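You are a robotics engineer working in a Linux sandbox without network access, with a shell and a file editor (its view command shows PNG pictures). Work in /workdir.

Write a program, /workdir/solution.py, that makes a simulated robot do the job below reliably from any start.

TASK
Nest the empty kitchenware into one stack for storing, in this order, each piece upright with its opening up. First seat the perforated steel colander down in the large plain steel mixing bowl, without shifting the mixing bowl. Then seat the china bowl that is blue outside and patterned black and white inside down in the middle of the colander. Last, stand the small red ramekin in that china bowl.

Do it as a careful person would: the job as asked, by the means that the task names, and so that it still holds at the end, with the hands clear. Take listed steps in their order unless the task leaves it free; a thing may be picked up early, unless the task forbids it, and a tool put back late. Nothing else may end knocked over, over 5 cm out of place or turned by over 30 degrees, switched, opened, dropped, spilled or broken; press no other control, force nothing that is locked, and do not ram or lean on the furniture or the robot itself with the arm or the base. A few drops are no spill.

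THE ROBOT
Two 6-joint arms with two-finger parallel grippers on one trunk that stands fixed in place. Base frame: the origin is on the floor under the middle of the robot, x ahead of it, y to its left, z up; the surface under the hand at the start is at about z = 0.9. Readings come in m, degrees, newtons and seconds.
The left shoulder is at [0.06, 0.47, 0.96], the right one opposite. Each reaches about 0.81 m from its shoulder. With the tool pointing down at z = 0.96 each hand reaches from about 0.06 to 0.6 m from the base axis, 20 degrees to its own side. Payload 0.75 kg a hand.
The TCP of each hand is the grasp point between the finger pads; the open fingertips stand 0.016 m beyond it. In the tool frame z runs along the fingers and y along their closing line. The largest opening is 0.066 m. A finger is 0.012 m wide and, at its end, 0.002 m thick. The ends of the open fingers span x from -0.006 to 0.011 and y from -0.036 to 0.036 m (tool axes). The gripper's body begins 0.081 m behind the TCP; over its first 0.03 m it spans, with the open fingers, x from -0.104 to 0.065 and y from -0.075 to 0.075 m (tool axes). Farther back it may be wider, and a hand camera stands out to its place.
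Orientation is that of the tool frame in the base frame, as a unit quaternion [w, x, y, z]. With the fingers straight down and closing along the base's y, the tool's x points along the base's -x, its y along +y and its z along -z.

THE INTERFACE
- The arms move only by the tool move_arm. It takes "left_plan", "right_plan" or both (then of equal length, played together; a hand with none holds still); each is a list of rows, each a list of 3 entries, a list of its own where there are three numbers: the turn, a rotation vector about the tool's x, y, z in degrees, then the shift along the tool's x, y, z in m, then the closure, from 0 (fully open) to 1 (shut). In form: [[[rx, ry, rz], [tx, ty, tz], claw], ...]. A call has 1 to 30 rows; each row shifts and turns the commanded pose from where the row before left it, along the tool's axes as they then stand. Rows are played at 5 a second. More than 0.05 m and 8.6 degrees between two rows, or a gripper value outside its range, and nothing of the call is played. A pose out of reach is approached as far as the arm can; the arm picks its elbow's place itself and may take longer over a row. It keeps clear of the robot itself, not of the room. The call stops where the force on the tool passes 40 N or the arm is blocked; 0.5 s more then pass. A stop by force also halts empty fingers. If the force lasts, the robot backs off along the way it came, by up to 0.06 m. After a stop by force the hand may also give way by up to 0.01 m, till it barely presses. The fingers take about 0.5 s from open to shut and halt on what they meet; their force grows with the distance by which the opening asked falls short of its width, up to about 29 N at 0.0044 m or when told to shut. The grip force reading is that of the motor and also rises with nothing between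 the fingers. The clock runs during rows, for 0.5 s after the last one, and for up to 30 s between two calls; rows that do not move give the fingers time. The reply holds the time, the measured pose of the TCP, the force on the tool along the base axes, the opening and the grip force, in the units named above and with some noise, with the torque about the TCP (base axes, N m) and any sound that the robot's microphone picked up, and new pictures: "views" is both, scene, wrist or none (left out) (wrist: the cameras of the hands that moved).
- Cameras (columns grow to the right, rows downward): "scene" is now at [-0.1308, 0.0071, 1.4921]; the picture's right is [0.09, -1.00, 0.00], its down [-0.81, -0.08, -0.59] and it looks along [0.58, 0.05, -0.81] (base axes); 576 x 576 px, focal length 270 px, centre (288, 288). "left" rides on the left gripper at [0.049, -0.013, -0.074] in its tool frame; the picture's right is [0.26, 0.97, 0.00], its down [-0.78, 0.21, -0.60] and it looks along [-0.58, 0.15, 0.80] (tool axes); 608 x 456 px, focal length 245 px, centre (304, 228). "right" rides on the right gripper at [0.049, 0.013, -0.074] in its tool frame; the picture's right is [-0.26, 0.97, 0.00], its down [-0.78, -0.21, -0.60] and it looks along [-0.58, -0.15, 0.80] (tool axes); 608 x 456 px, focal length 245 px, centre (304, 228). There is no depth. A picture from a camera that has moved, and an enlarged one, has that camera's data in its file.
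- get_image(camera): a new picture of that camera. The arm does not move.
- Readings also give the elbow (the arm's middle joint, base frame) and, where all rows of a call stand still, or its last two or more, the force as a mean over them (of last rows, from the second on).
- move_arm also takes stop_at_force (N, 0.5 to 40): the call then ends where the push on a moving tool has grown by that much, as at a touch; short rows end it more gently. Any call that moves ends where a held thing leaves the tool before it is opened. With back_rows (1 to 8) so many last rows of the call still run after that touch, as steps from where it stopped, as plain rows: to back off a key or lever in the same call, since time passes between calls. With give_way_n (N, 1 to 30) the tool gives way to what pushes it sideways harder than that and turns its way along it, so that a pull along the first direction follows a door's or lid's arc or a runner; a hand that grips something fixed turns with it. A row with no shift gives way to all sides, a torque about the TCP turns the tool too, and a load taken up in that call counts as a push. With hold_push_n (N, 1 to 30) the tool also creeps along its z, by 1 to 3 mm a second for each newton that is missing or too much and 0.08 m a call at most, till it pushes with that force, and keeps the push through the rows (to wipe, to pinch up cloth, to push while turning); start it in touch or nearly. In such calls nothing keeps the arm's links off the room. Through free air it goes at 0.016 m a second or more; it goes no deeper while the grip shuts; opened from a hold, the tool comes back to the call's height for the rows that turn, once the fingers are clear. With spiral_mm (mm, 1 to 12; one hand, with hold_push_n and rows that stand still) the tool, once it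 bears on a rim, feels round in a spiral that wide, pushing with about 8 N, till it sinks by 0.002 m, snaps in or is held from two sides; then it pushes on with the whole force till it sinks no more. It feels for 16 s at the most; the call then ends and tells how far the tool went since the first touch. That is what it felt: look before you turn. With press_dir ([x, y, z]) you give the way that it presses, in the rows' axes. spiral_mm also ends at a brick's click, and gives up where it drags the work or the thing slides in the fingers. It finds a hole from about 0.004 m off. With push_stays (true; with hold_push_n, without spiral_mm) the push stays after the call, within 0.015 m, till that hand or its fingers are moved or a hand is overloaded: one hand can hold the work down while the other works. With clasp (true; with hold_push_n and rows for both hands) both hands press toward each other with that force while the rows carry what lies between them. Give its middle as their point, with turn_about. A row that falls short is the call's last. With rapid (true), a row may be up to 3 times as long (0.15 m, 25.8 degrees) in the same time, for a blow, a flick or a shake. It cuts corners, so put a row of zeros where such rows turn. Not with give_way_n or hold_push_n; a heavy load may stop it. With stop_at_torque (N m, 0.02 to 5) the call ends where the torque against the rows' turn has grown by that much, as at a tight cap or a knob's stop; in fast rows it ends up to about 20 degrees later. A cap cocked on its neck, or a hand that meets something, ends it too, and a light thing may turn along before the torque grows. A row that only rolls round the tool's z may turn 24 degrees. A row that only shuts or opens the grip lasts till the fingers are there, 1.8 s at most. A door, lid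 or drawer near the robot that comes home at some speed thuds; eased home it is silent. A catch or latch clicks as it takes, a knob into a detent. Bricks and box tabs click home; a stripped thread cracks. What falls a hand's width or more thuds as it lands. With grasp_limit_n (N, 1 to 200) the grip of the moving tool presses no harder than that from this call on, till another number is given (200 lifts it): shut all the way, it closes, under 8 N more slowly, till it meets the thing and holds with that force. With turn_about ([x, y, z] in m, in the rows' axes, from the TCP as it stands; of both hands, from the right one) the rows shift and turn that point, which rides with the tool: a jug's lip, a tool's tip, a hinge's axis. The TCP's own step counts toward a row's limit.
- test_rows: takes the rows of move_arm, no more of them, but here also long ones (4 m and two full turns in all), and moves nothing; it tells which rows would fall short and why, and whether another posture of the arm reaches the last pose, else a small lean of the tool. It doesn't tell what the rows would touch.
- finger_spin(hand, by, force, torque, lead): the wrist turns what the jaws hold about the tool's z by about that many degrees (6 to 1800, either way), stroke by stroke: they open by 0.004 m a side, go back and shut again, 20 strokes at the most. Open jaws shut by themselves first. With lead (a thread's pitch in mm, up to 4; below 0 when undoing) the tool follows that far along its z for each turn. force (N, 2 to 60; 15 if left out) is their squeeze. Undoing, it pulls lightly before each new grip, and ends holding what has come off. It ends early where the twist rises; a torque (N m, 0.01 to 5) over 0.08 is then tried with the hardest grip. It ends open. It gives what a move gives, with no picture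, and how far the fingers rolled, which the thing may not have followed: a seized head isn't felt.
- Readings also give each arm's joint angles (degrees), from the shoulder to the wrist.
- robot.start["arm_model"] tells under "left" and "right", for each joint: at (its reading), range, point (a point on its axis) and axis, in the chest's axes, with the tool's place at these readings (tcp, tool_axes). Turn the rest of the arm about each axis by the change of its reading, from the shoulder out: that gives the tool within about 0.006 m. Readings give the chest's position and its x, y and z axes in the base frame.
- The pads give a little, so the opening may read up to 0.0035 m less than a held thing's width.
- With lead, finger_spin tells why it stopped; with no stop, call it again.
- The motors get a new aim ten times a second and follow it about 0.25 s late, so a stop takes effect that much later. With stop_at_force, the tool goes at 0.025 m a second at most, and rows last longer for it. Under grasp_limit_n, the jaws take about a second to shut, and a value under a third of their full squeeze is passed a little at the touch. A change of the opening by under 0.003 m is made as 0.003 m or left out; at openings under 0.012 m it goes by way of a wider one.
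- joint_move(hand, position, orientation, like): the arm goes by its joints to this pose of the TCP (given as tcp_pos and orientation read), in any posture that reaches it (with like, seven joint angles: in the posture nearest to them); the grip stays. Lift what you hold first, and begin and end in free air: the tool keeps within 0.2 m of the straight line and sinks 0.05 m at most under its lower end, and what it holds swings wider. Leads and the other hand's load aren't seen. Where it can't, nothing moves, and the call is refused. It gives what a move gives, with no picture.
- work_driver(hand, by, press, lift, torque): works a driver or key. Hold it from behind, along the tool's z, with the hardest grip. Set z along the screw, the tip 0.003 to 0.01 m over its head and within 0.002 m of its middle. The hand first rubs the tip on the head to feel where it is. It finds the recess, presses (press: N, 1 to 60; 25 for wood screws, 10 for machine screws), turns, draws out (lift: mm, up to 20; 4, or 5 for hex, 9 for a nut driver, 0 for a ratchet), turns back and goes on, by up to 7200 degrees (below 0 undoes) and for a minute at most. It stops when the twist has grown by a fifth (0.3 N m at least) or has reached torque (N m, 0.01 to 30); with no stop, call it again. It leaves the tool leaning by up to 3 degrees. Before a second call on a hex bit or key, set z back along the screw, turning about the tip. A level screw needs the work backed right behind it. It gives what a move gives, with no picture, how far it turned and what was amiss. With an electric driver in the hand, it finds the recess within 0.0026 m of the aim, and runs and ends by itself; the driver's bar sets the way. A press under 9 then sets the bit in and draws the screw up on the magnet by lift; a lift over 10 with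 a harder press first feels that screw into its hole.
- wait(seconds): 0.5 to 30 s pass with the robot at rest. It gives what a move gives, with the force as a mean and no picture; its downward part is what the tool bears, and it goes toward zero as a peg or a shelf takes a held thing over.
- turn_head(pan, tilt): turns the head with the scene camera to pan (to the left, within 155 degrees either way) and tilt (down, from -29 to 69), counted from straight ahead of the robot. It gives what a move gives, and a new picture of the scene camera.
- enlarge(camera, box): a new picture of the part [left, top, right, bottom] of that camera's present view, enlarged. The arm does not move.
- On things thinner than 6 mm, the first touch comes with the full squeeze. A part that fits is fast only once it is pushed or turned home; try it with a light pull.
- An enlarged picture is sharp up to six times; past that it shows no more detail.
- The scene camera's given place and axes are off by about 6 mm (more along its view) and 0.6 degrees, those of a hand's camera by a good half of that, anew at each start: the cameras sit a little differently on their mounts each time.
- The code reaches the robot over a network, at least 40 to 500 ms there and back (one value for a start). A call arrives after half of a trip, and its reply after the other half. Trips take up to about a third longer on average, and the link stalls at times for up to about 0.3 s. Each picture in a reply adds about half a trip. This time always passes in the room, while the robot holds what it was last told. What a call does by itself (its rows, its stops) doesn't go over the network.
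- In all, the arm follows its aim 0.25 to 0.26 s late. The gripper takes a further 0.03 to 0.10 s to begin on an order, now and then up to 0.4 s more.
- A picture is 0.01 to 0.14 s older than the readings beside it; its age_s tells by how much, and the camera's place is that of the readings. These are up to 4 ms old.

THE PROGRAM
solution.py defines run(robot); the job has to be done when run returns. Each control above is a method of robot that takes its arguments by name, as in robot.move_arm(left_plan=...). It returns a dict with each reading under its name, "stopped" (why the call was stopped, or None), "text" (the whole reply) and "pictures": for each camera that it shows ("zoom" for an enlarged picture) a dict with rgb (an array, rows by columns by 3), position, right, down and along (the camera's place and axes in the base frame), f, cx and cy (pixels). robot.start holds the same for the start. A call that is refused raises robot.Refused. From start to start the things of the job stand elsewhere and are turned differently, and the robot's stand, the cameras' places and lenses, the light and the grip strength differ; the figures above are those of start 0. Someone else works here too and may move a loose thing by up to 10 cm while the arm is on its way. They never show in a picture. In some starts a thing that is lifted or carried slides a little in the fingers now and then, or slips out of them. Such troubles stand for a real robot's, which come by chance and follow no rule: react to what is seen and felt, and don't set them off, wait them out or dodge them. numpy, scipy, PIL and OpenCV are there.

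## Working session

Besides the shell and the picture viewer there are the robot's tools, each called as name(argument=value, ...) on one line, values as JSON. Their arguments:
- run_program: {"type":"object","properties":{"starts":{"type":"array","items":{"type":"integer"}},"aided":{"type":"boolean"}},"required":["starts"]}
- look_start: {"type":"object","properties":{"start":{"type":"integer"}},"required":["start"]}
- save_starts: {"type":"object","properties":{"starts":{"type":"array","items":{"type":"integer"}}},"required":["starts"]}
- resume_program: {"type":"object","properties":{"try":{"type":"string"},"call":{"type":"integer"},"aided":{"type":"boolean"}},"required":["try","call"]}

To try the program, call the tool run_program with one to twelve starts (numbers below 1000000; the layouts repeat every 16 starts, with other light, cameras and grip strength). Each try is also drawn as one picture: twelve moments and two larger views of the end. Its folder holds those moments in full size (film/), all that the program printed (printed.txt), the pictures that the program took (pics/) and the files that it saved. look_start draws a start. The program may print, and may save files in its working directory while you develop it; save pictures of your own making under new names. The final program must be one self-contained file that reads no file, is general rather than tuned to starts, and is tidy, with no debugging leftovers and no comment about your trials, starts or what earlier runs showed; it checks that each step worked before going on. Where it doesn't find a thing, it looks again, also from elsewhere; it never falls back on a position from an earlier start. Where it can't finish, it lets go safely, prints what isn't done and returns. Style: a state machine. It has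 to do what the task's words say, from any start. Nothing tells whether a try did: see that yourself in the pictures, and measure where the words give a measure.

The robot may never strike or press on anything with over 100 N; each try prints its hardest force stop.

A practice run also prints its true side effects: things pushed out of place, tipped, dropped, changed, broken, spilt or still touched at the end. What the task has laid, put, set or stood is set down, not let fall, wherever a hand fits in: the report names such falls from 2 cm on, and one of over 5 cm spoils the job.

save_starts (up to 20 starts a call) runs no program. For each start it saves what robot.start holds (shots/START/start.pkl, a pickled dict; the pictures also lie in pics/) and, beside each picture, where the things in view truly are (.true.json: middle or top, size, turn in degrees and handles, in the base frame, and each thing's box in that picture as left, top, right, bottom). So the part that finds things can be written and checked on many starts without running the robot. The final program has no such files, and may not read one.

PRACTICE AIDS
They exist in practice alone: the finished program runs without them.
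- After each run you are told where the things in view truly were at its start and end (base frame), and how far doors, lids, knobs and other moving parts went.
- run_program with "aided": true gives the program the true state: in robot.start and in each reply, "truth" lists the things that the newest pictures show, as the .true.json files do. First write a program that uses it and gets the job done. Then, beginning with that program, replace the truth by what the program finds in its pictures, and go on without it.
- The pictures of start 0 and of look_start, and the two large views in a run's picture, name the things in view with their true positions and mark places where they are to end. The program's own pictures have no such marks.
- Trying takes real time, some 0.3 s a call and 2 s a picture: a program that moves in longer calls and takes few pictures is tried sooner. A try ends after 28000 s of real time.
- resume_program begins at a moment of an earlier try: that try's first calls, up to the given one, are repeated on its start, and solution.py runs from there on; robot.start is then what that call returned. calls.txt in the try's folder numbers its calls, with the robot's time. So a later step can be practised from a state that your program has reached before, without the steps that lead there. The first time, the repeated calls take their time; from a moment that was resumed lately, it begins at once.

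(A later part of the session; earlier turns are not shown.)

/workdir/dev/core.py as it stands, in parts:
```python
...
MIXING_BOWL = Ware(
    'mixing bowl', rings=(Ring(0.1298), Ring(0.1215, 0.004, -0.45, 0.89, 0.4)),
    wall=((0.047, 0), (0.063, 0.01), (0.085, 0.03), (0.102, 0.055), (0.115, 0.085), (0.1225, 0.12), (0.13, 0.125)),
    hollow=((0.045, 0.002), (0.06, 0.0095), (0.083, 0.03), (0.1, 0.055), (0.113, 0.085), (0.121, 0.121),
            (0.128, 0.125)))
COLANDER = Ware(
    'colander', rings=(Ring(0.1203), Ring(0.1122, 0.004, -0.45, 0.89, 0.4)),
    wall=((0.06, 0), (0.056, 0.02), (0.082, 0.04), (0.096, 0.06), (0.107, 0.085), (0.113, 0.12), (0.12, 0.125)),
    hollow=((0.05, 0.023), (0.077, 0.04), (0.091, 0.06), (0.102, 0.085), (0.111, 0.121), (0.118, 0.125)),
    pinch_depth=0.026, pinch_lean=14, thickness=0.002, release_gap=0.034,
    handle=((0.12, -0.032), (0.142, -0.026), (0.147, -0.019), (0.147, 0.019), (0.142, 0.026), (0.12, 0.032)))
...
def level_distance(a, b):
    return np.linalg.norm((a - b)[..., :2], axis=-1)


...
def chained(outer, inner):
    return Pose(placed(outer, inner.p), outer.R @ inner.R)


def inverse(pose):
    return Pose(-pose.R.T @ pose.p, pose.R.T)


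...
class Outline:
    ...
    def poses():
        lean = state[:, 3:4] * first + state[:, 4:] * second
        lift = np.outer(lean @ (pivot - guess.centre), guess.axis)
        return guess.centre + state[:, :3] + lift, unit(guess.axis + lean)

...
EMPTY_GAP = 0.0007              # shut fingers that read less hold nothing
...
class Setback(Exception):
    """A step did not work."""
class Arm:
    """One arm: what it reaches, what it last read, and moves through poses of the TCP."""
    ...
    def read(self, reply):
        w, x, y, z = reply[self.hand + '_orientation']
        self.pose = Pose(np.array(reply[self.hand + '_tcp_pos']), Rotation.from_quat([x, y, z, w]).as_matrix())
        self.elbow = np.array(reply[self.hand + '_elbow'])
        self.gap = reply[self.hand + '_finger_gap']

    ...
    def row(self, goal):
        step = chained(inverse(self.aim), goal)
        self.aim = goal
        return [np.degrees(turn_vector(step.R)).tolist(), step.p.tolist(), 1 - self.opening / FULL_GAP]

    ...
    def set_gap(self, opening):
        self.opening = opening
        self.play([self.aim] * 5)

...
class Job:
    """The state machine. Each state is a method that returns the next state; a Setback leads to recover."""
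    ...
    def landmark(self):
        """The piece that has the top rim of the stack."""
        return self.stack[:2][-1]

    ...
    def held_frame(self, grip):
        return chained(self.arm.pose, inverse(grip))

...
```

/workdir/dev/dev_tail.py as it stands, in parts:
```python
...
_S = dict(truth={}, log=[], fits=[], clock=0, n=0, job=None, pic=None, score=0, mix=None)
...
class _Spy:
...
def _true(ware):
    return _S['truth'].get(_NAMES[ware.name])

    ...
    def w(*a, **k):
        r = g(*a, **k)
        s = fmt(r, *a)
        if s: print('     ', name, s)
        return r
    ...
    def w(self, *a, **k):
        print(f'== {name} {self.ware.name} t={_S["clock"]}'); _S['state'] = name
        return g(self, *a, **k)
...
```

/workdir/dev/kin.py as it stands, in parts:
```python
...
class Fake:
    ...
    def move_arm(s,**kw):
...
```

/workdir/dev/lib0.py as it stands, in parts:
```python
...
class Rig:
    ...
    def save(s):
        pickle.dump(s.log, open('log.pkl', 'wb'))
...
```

View /workdir/runs/028_start9/film.png

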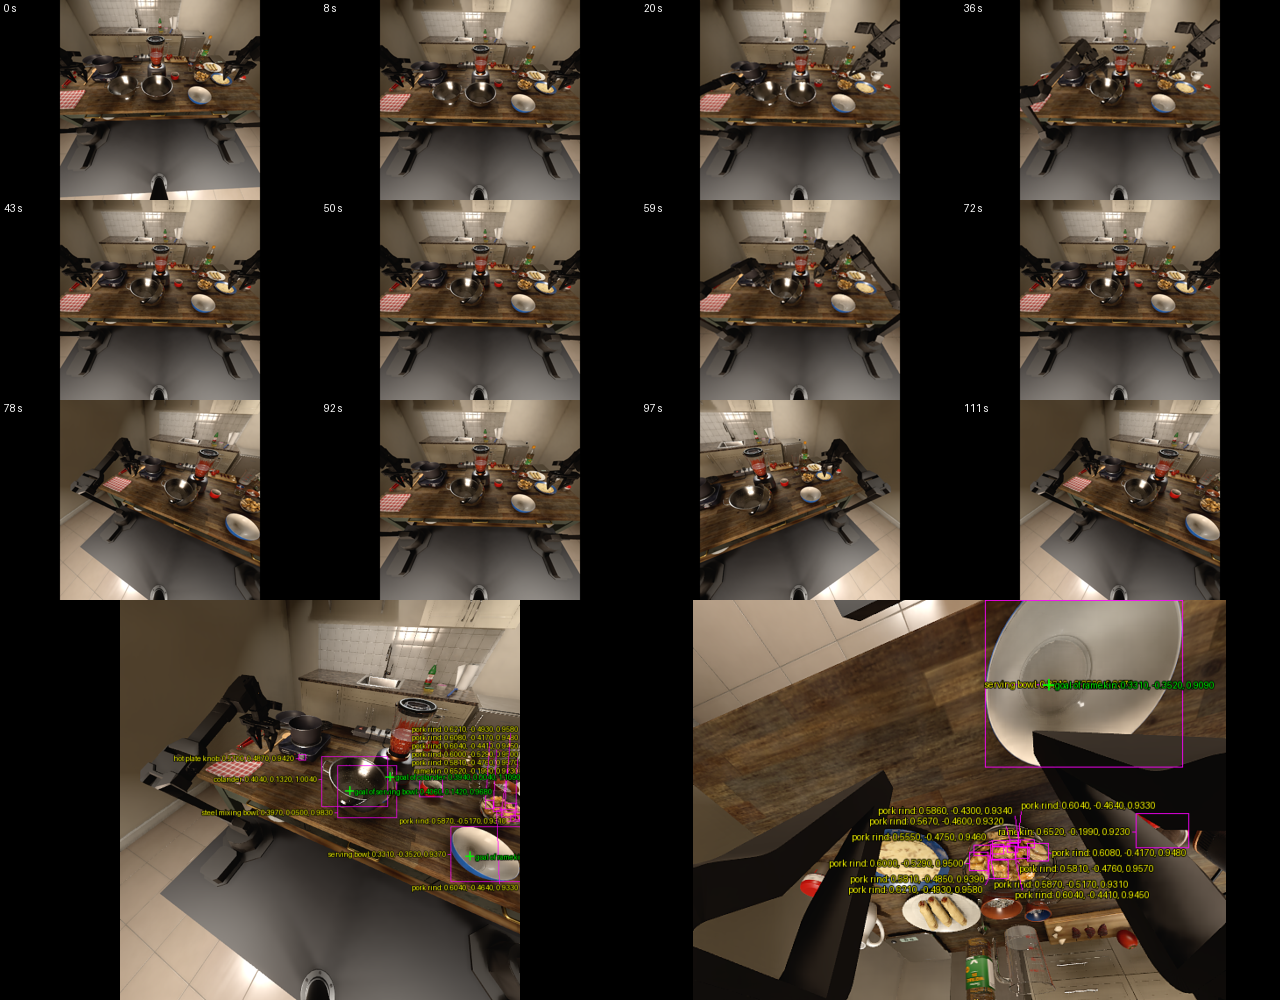

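```bash
cd /workdir && grep -n "" runs/028_start9/dev.txt | sed -n 30,110p | cut -c1-220; python3 - <<'E'
from PIL import Image
ims=[Image.open(f).convert('RGB').resize((560,560)) for f in ['runs/028_start9/pics/034_zoom.png','runs/028_start9/pics/036_zoom.png','runs/027_start1013/pics/031_zoom.png','runs/027_start1013/pics/033_zoom.png']]
m=Image.new('RGB',(1120,1120))
for i,im in enumerate(ims): m.paste(im,((i%2)*560,(i//2)*560))
m.save('/tmp/propped.png')
E
```

```text
30:   #20 l t=29.1 p=[ 345.9  110.  1174.2] lag=[ 8.7 27.9  0.5] F=16 gap=0.0 over=-18 stopped in row 8 (left hand): the held thing left the tool; the commanded pose is now the measured one
31:   #21 l t=30.7 p=[ 345.8  110.  1173.9] lag=[-0.1  0.  -0.3] F=15 gap=0.0 over=-19 
32:LOST carry 0.4 tcp [ 346.  110. 1174.] ('mix', [0.396, 0.05, 0.983], 47) ('col', [0.404, 0.131, 1.004], 10)
33:colander: lost on purpose
34:== recover colander t=30.7
35:   #23 l t=32.7 p=[ 345.5  109.9 1173.9] lag=[-0.4 -0.1 -0.3] F=7 gap=22.0 over=-19 
36:   #24 l t=34.4 p=[ 341.5  115.3 1193.3] lag=[-1.9  1.3  3.8] F=26 gap=22.0 over=-11 
37:   #25 l t=36.4 p=[ 341.7  115.  1193.2] lag=[-1.7  1.   3.7] F=24 gap=34.0 over=-11 
38:   #26 l t=39.2 p=[ 304.4  470.1 1157.8] lag=[ 4.5  0.1 -2.3] F=15 gap=34.0 over=-43 
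39:   #27 r t=42.2 p=[ 295.2 -469.5 1164.4] lag=[-4.7  0.5  4.3] F=9 gap=66.0 over=-43 
40:== locate colander t=42.2
41:   #29 fit col s s=0.08 FAIL move=[ 5.9 -6.4  6.8] axis=[-5.1  2.6] err=[  10.4 -150.1  -24.8] true=[ 404.  131. 1004.] tilt 10
42:   #29 fit col s s=0.28 FAIL move=[-16.8  54.4  56.6] axis=[ 12.5 -23.1] err=[-31.5 -61.2  31.5] true=[ 404.  131. 1004.] tilt 10
43:   #31 fit col s s=0.56 move=[-26.1  -6.2  17.7] axis=[-3.2 -6.2] err=[ 38.4  -0.5 -23.3] true=[ 404.  131. 1004.] tilt 10
44:      find_handles 92 0.77
45:      plan_pinch left 125 [r 111 d 26 [14. -0.]] gap 0.046 cost 19.1
46:      plan_pinch right -119 [r 112 d 25 [26. -0.]] gap 0.046 cost 32.5
47:== sight_stack colander t=44.9
48:   #33 fit mix s s=0.06 FAIL move=[ -1.4 -12.8   0.3] axis=[-0.9  0.4] err=[  6.5 -73.  -20.1] true=[396.  50. 983.] tilt 47
49:The stack is not where it was.
50:   #35 fit mix s s=0.48 move=[ 16.9   0.2 -18.4] axis=[-2.  -5.2] err=[ 93.1  90.9 -38.6] true=[396.  50. 983.] tilt 47
51:      find_handles 21 0.20
52:   #37 fit mix s s=0.43 move=[ 3.1  3.4 -1. ] axis=[ 0.2 -3.9] err=[ 71.   87.8 -21.3] true=[396.  50. 983.] tilt 47
53:   #38 r t=55.5 p=[ 308.6  -97.8 1241.8] lag=[-3.4 -1.4 -2.1] F=19 gap=66.0 over=-22 
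54:   #39 fit mix r s=0.49 move=[-28.6  73.1  25.2] axis=[3.6 1.7] err=[ 38.7 154.8   4.9] true=[396.  50. 983.] tilt 47
55:   #40 fit mix r s=0.45 FAIL move=[-45.5  62.9  27. ] axis=[ 1.7 -0.5] err=[ 23.8 147.    6.6] true=[396.  50. 983.] tilt 47
56:== approach colander t=55.5
57:   #41 l t=59.4 p=[ 387.9  235.8 1090.4] lag=[0.1 1.4 6.6] F=8 gap=46.0 over=-110 
58:== close_in colander t=59.4
59:   #42 fit col l s=0.49 move=[-42.8   6.1  27.5] axis=[-4.  -1.4] err=[ 18.3   3.2 -13.8] true=[ 404.  133. 1004.] tilt 9
60:colander: it is not where it was
61:== recover colander t=59.4
62:   #43 l t=61.9 p=[ 381.9  242.8 1123.8] lag=[-0.1  0.  -4.7] F=10 gap=46.0 over=-86 
63:   #44 l t=63.3 p=[ 381.2  245.8 1148. ] lag=[-0.8  1.7 -1.1] F=13 gap=46.0 over=-73 
64:   #45 l t=65.8 p=[ 303.1  470.8 1157. ] lag=[ 3.2  0.8 -3.1] F=12 gap=46.0 over=-43 
65:   #46 r t=68.8 p=[ 299.1 -468.5 1158.5] lag=[-0.8  1.5 -1.6] F=11 gap=66.0 over=-43 
66:== locate colander t=68.8
67:   #48 fit col s s=0.52 move=[-20.2  -6.    5.8] axis=[-1.5 -5. ] err=[ 44.6   1.  -25.9] true=[ 404.  132. 1004.] tilt 9
68:      find_handles 93 0.35
69:   #50 fit col s s=0.40 FAIL move=[ 9.6  4.3 -7.8] axis=[-1.2 -4.5] err=[ 247.  -737.7  -49.1] true=[ 404.  132. 1004.] tilt 9
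70:   #51 fit col s s=0.42 FAIL move=[-8.8 -6.2 -6.7] axis=[-0.1 -1.9] err=[ 217.3 -851.1  -48.1] true=[ 404.  132. 1004.] tilt 9
71:   #52 fit col s s=0.26 FAIL move=[-6.5  3.9  5.9] axis=[ 2.3 -0.8] err=[207.  397.8 -35.5] true=[ 404.  132. 1004.] tilt 9
72:   #54 fit col s s=0.42 FAIL move=[26.8  5.4 -5.9] axis=[ 3.2 -1.3] err=[ 264.3 -750.2  -47.3] true=[ 404.  132. 1004.] tilt 9
73:   #55 fit col s s=0.30 FAIL move=[-5.6 -9.9 -0.6] axis=[ 0.9 -1.1] err=[ 409.4 -890.7  -42.1] true=[ 404.  132. 1004.] tilt 9
74:   #57 fit col s s=0.30 FAIL move=[-4.2 -0.5  2.4] axis=[ 4.1 -0.2] err=[217.3 372.7 -39. ] true=[ 404.  132. 1004.] tilt 9
75:   #58 r t=81.6 p=[ 315.1 -382.4 1300.4] lag=[-4.5 -2.5  0.6] F=24 gap=66.0 over=-24 
76:   #60 fit col r s=0.47 move=[ 0.9 -0.2 -1.6] axis=[ 2.2 -4.4] err=[ 339.5 -717.5  -42.9] true=[ 404.  132. 1004.] tilt 9
77:      find_handles 141 0.24
78:   #61 fit col r s=0.32 FAIL move=[-3.6  6.8 -8.5] axis=[1.6 4.5] err=[ 345.6 -865.1  -49.8] true=[ 404.  132. 1004.] tilt 9
79:   #62 r t=85.8 p=[ 406.  -181.  1244.7] lag=[-1.5 -2.7  0.8] F=24 gap=66.0 over=-20 
80:   #64 fit col r s=0.42 FAIL move=[2.8 7.1 8.2] axis=[ 2.5 -0.1] err=[236.1  65.3 -33.2] true=[ 404.  132. 1004.] tilt 9
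81:   #65 fit col r s=0.69 move=[ 2.6  5.6 11.4] axis=[9.4 5.7] err=[368.4 217.4 -29. ] true=[ 404.  132. 1004.] tilt 9
82:      find_handles 40 0.46
83:   #66 r t=90.1 p=[ 303.9 -469.5 1156.6] lag=[ 4.   0.5 -3.5] F=16 gap=66.0 over=-43 
84:colander: no hand reaches it
85:== recover colander t=90.1
86:== locate colander t=90.1
87:   #68 fit col s s=0.51 move=[-19.4  -5.7   4.8] axis=[-1.7 -5. ] err=[ 45.7   1.3 -26.9] true=[ 404.  132. 1004.] tilt 9
88:      find_handles 93 0.35
89:   #70 fit col s s=0.43 FAIL move=[10.5  4.6 -8.2] axis=[-1.3 -4.8] err=[ 248.  -737.1  -49.5] true=[ 404.  132. 1004.] tilt 9
90:   #71 fit col s s=0.44 FAIL move=[5.9 1.4 3.7] axis=[ 4.3 -2. ] err=[ 227.2 -838.4  -37.6] true=[ 404.  132. 1004.] tilt 9
91:   #73 fit col s s=0.43 FAIL move=[25.4  2.5 -8.3] axis=[ 3.  -1.3] err=[ 268.2 -753.1  -49.7] true=[ 404.  132. 1004.] tilt 9
92:   #74 fit col s s=0.33 FAIL move=[-15.4 -28.9   3.8] axis=[ 0.9 -1.3] err=[ 399.6 -884.5  -37.7] true=[ 404.  132. 1004.] tilt 9
93:   #76 fit col s s=0.33 FAIL move=[12.  -2.5  4.2] axis=[1.8 1.6] err=[-138.9  518.8  -37.3] true=[ 404.  132. 1004.] tilt 9
94:   #77 r t=103.1 p=[ 315.8 -382.4 1299.7] lag=[-3.8 -2.5 -0.1] F=23 gap=66.0 over=-24 
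95:   #79 fit col r s=0.46 move=[-2.7 -6.2 -5.7] axis=[-0.6 -1.9] err=[ 344.  -731.1  -47.1] true=[ 404.  132. 1004.] tilt 9
96:      find_handles 147 0.30
97:   #80 r t=106.8 p=[ 405.7 -181.7 1243.6] lag=[-1.8 -3.4 -0.3] F=25 gap=66.0 over=-20 
98:   #82 fit col r s=0.45 FAIL move=[ 3.6 10.2  4.2] axis=[2.2 5.2] err=[237.2  62.5 -37. ] true=[ 404.  132. 1004.] tilt 9
99:   #83 fit col r s=0.70 move=[ 0.7  8.2 12.7] axis=[9.7 5.1] err=[366.1 215.6 -27.7] true=[ 404.  132. 1004.] tilt 9
100:      find_handles 40 0.46
101:   #84 r t=111.2 p=[ 304.5 -467.7 1154.8] lag=[ 4.6  2.3 -5.3] F=16 gap=66.0 over=-43 
102:colander: no hand reaches it
103:== recover colander t=111.2
104:Not done: nesting the colander, the china bowl, the ramekin.
105: END mixing bowl [0.397, 0.05, 0.983] tilt 47 [0.831, 1.135]
106: END colander [0.404, 0.132, 1.004] tilt 9 [0.914, 1.094]
107: END china bowl [0.331, -0.352, 0.937] tilt 0 [0.9, 0.975]
108: END ramekin [0.652, -0.199, 0.923] tilt 0 [0.9, 0.946]
```

View /tmp/propped.png

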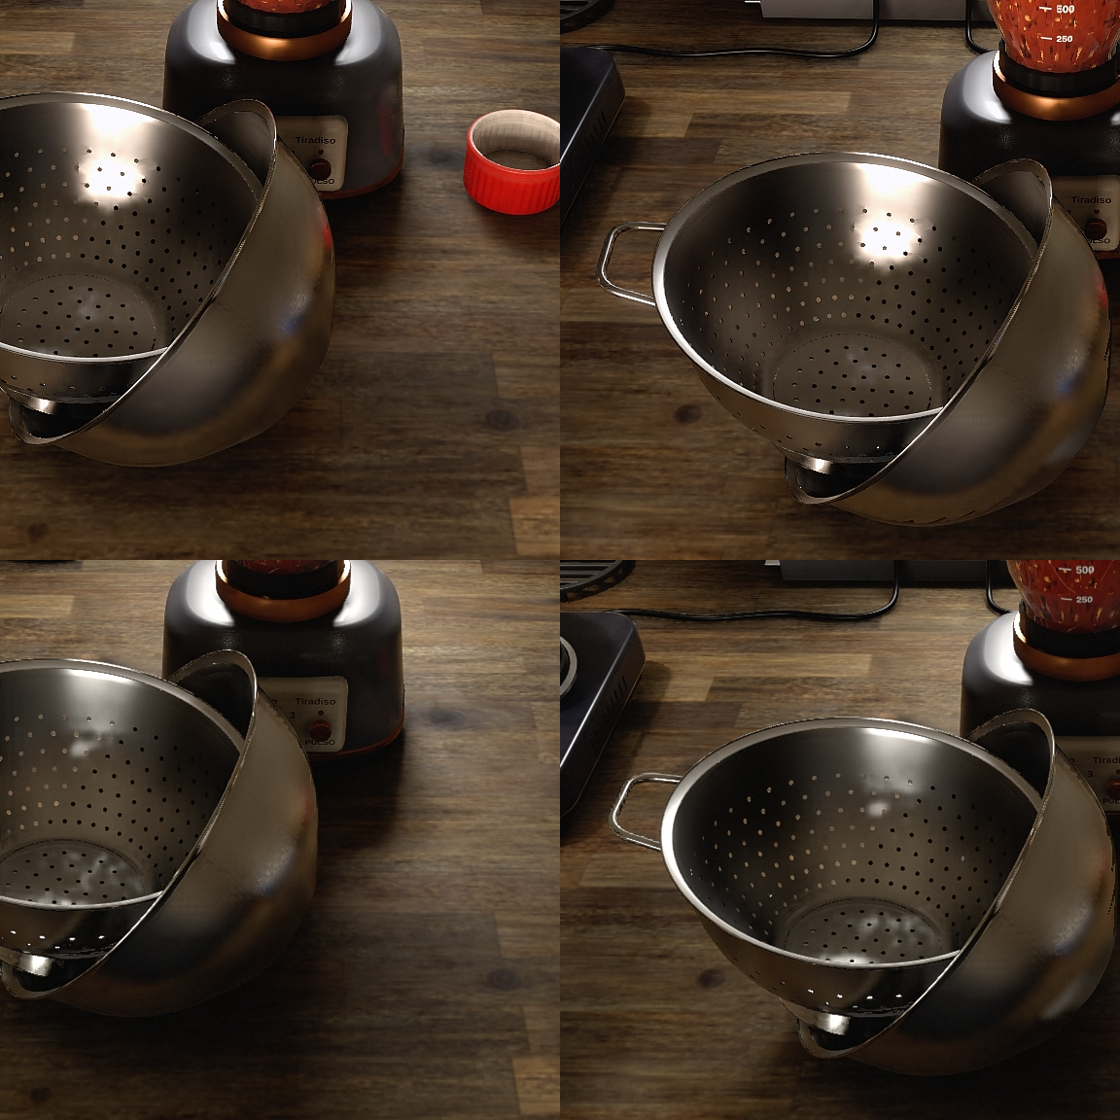

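```bash
cd /workdir/dev && cat > exp_rim.py <<'E'

_rng = np.random.default_rng()
_play = Arm.play
def _p(self, poses):
    job = _S['job']
    if job.ware is COLANDER and self is job.arm and _S.get('state') == 'carry' and not _S.get('lost'):
        _S['lost'] = True; h = self.hand + '_plan'
        want = _rng.uniform(*_WINDOW)
        ds = [level_distance(chained(p, inverse(job.read_grip)).p, job.landmark.rim.centre) for p in poses]
        k = max(1, int(np.argmin(np.abs(np.array(ds) - want))) - _EARLY)
        _play(self, poses[:k])
        rest = (poses[k:] + poses[-1:] * 8)[:12]
        r = self.robot.move_arm(**{h: [self.row(p) for p in rest]}, grasp_limit_n=1); self.read(r); self.aim = self.pose
        d = level_distance(job.held_frame(job.read_grip).p, job.landmark.rim.centre)
        if self.gap > EMPTY_GAP: self.set_gap(0.03); self.set_gap(0.0)
        self.read(self.robot.move_arm(**{h: [self.row(self.aim)] * 5}, grasp_limit_n=200))
        self.robot.get_image(camera='scene')
        print('LOST', round(want, 3), 'began', round(ds[k - 1], 3), 'stopped', round(d, 3), 'bowl was', job.landmark.rim.centre[:2] * 1000, *[(w.name[:3], _true(w)['centre'], _true(w)['tilt']) for w in (MIXING_BOWL, COLANDER)])
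        raise Setback('lost on purpose')
    _play(self, poses)
Arm.play = _p
_np = Job.next_piece
def _n2(self):
    if len(self.stack) > 1 or self.setbacks > _GIVEUP: return None
    return _np(self)
Job.next_piece = _n2
E
cat p1_base.py p2_vision.py p3_arm.py p4_plan.py p5_job.py > core.py
(cat core.py dev_tail.py; echo "_WINDOW=(0.10,0.17); _EARLY=2; _GIVEUP=1"; cat exp_rim.py) > ../solution.py; python3 -m py_compile ../solution.py; grep -n "#1[789] \|#20 " ../runs/028_start9/dev.txt | cut -c1-220; grep -h "^LOST" ../runs/028_start*/dev.txt
```

```text
25:   #17 l t=23.9 p=[ 353.7  380.9 1172.1] lag=[-1.4  1.9 -4. ] F=19 gap=3.8 over=-71 
26:   #18 fit col l s=0.68 move=[-2.2  1.4 -5.2] axis=[-0.1 -2.8] err=[ 6.9  1.1 -1. ] true=[ 401.  288. 1114.] tilt 6
29:   #19 l t=26.2 p=[ 369.9  263.3 1174. ] lag=[-1.9  1.9 -4.4] F=20 gap=3.8 over=-63 
30:   #20 l t=29.1 p=[ 345.9  110.  1174.2] lag=[ 8.7 27.9  0.5] F=16 gap=0.0 over=-18 stopped in row 8 (left hand): the held thing left the tool; the commanded pose is now the measured one
LOST carry 0.67 tcp [ 327.  145. 1171.] ('mix', [0.403, 0.049, 0.962], 0) ('col', [0.403, 0.049, 0.974], 2)
LOST carry 0.37 tcp [ 336.  120. 1168.] ('mix', [0.324, -0.105, 0.962], 0) ('col', [0.368, 0.144, 0.962], 0)
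LOST lift 0.95 tcp [ 365.  329. 1167.] ('mix', [0.378, -0.082, 0.962], 0) ('col', [0.357, 0.323, 0.962], 0)
LOST lift 0.77 tcp [ 458.  369. 1177.] ('mix', [0.5, 0.0, 0.962], 0) ('col', [0.447, 0.369, 0.962], 0)
LOST carry 0.78 tcp [ 374.  134. 1170.] ('mix', [0.439, 0.056, 0.962], 0) ('col', [0.439, 0.057, 0.974], 3)
LOST lift 0.76 tcp [ 309.  380. 1173.] ('mix', [0.39, -0.089, 0.962], 0) ('col', [0.304, 0.399, 0.962], 0)
LOST lift 0.94 tcp [ 401.  468. 1155.] ('mix', [0.37, 0.062, 0.962], 0) ('col', [0.387, 0.465, 0.962], 0)
LOST carry 0.79 tcp [ 329.   90. 1163.] ('mix', [0.408, 0.007, 0.962], 0) ('col', [0.409, 0.007, 0.974], 3)
LOST carry 0.55 tcp [ 323.  -13. 1161.] ('mix', [0.405, -0.099, 0.963], 1) ('col', [0.39, -0.06, 1.049], 31)
LOST lift 0.81 tcp [ 435.  293. 1153.] ('mix', [0.398, -0.125, 0.962], 0) ('col', [0.442, 0.254, 0.962], 0)
LOST lift 0.81 tcp [ 355.  313. 1177.] ('mix', [0.401, -0.05, 0.962], 0) ('col', [0.319, 0.355, 0.962], 0)
LOST carry 0.4 tcp [ 346.  110. 1174.] ('mix', [0.396, 0.05, 0.983], 47) ('col', [0.404, 0.131, 1.004], 10)
```

```bash
cd /workdir/dev && (cat core.py dev_tail.py; echo "_WINDOW=(0.145,0.195); _EARLY=0; _GIVEUP=1"; cat exp_rim.py) > ../solution.py; python3 -m py_compile ../solution.py; echo ok
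```

```text
ok
```

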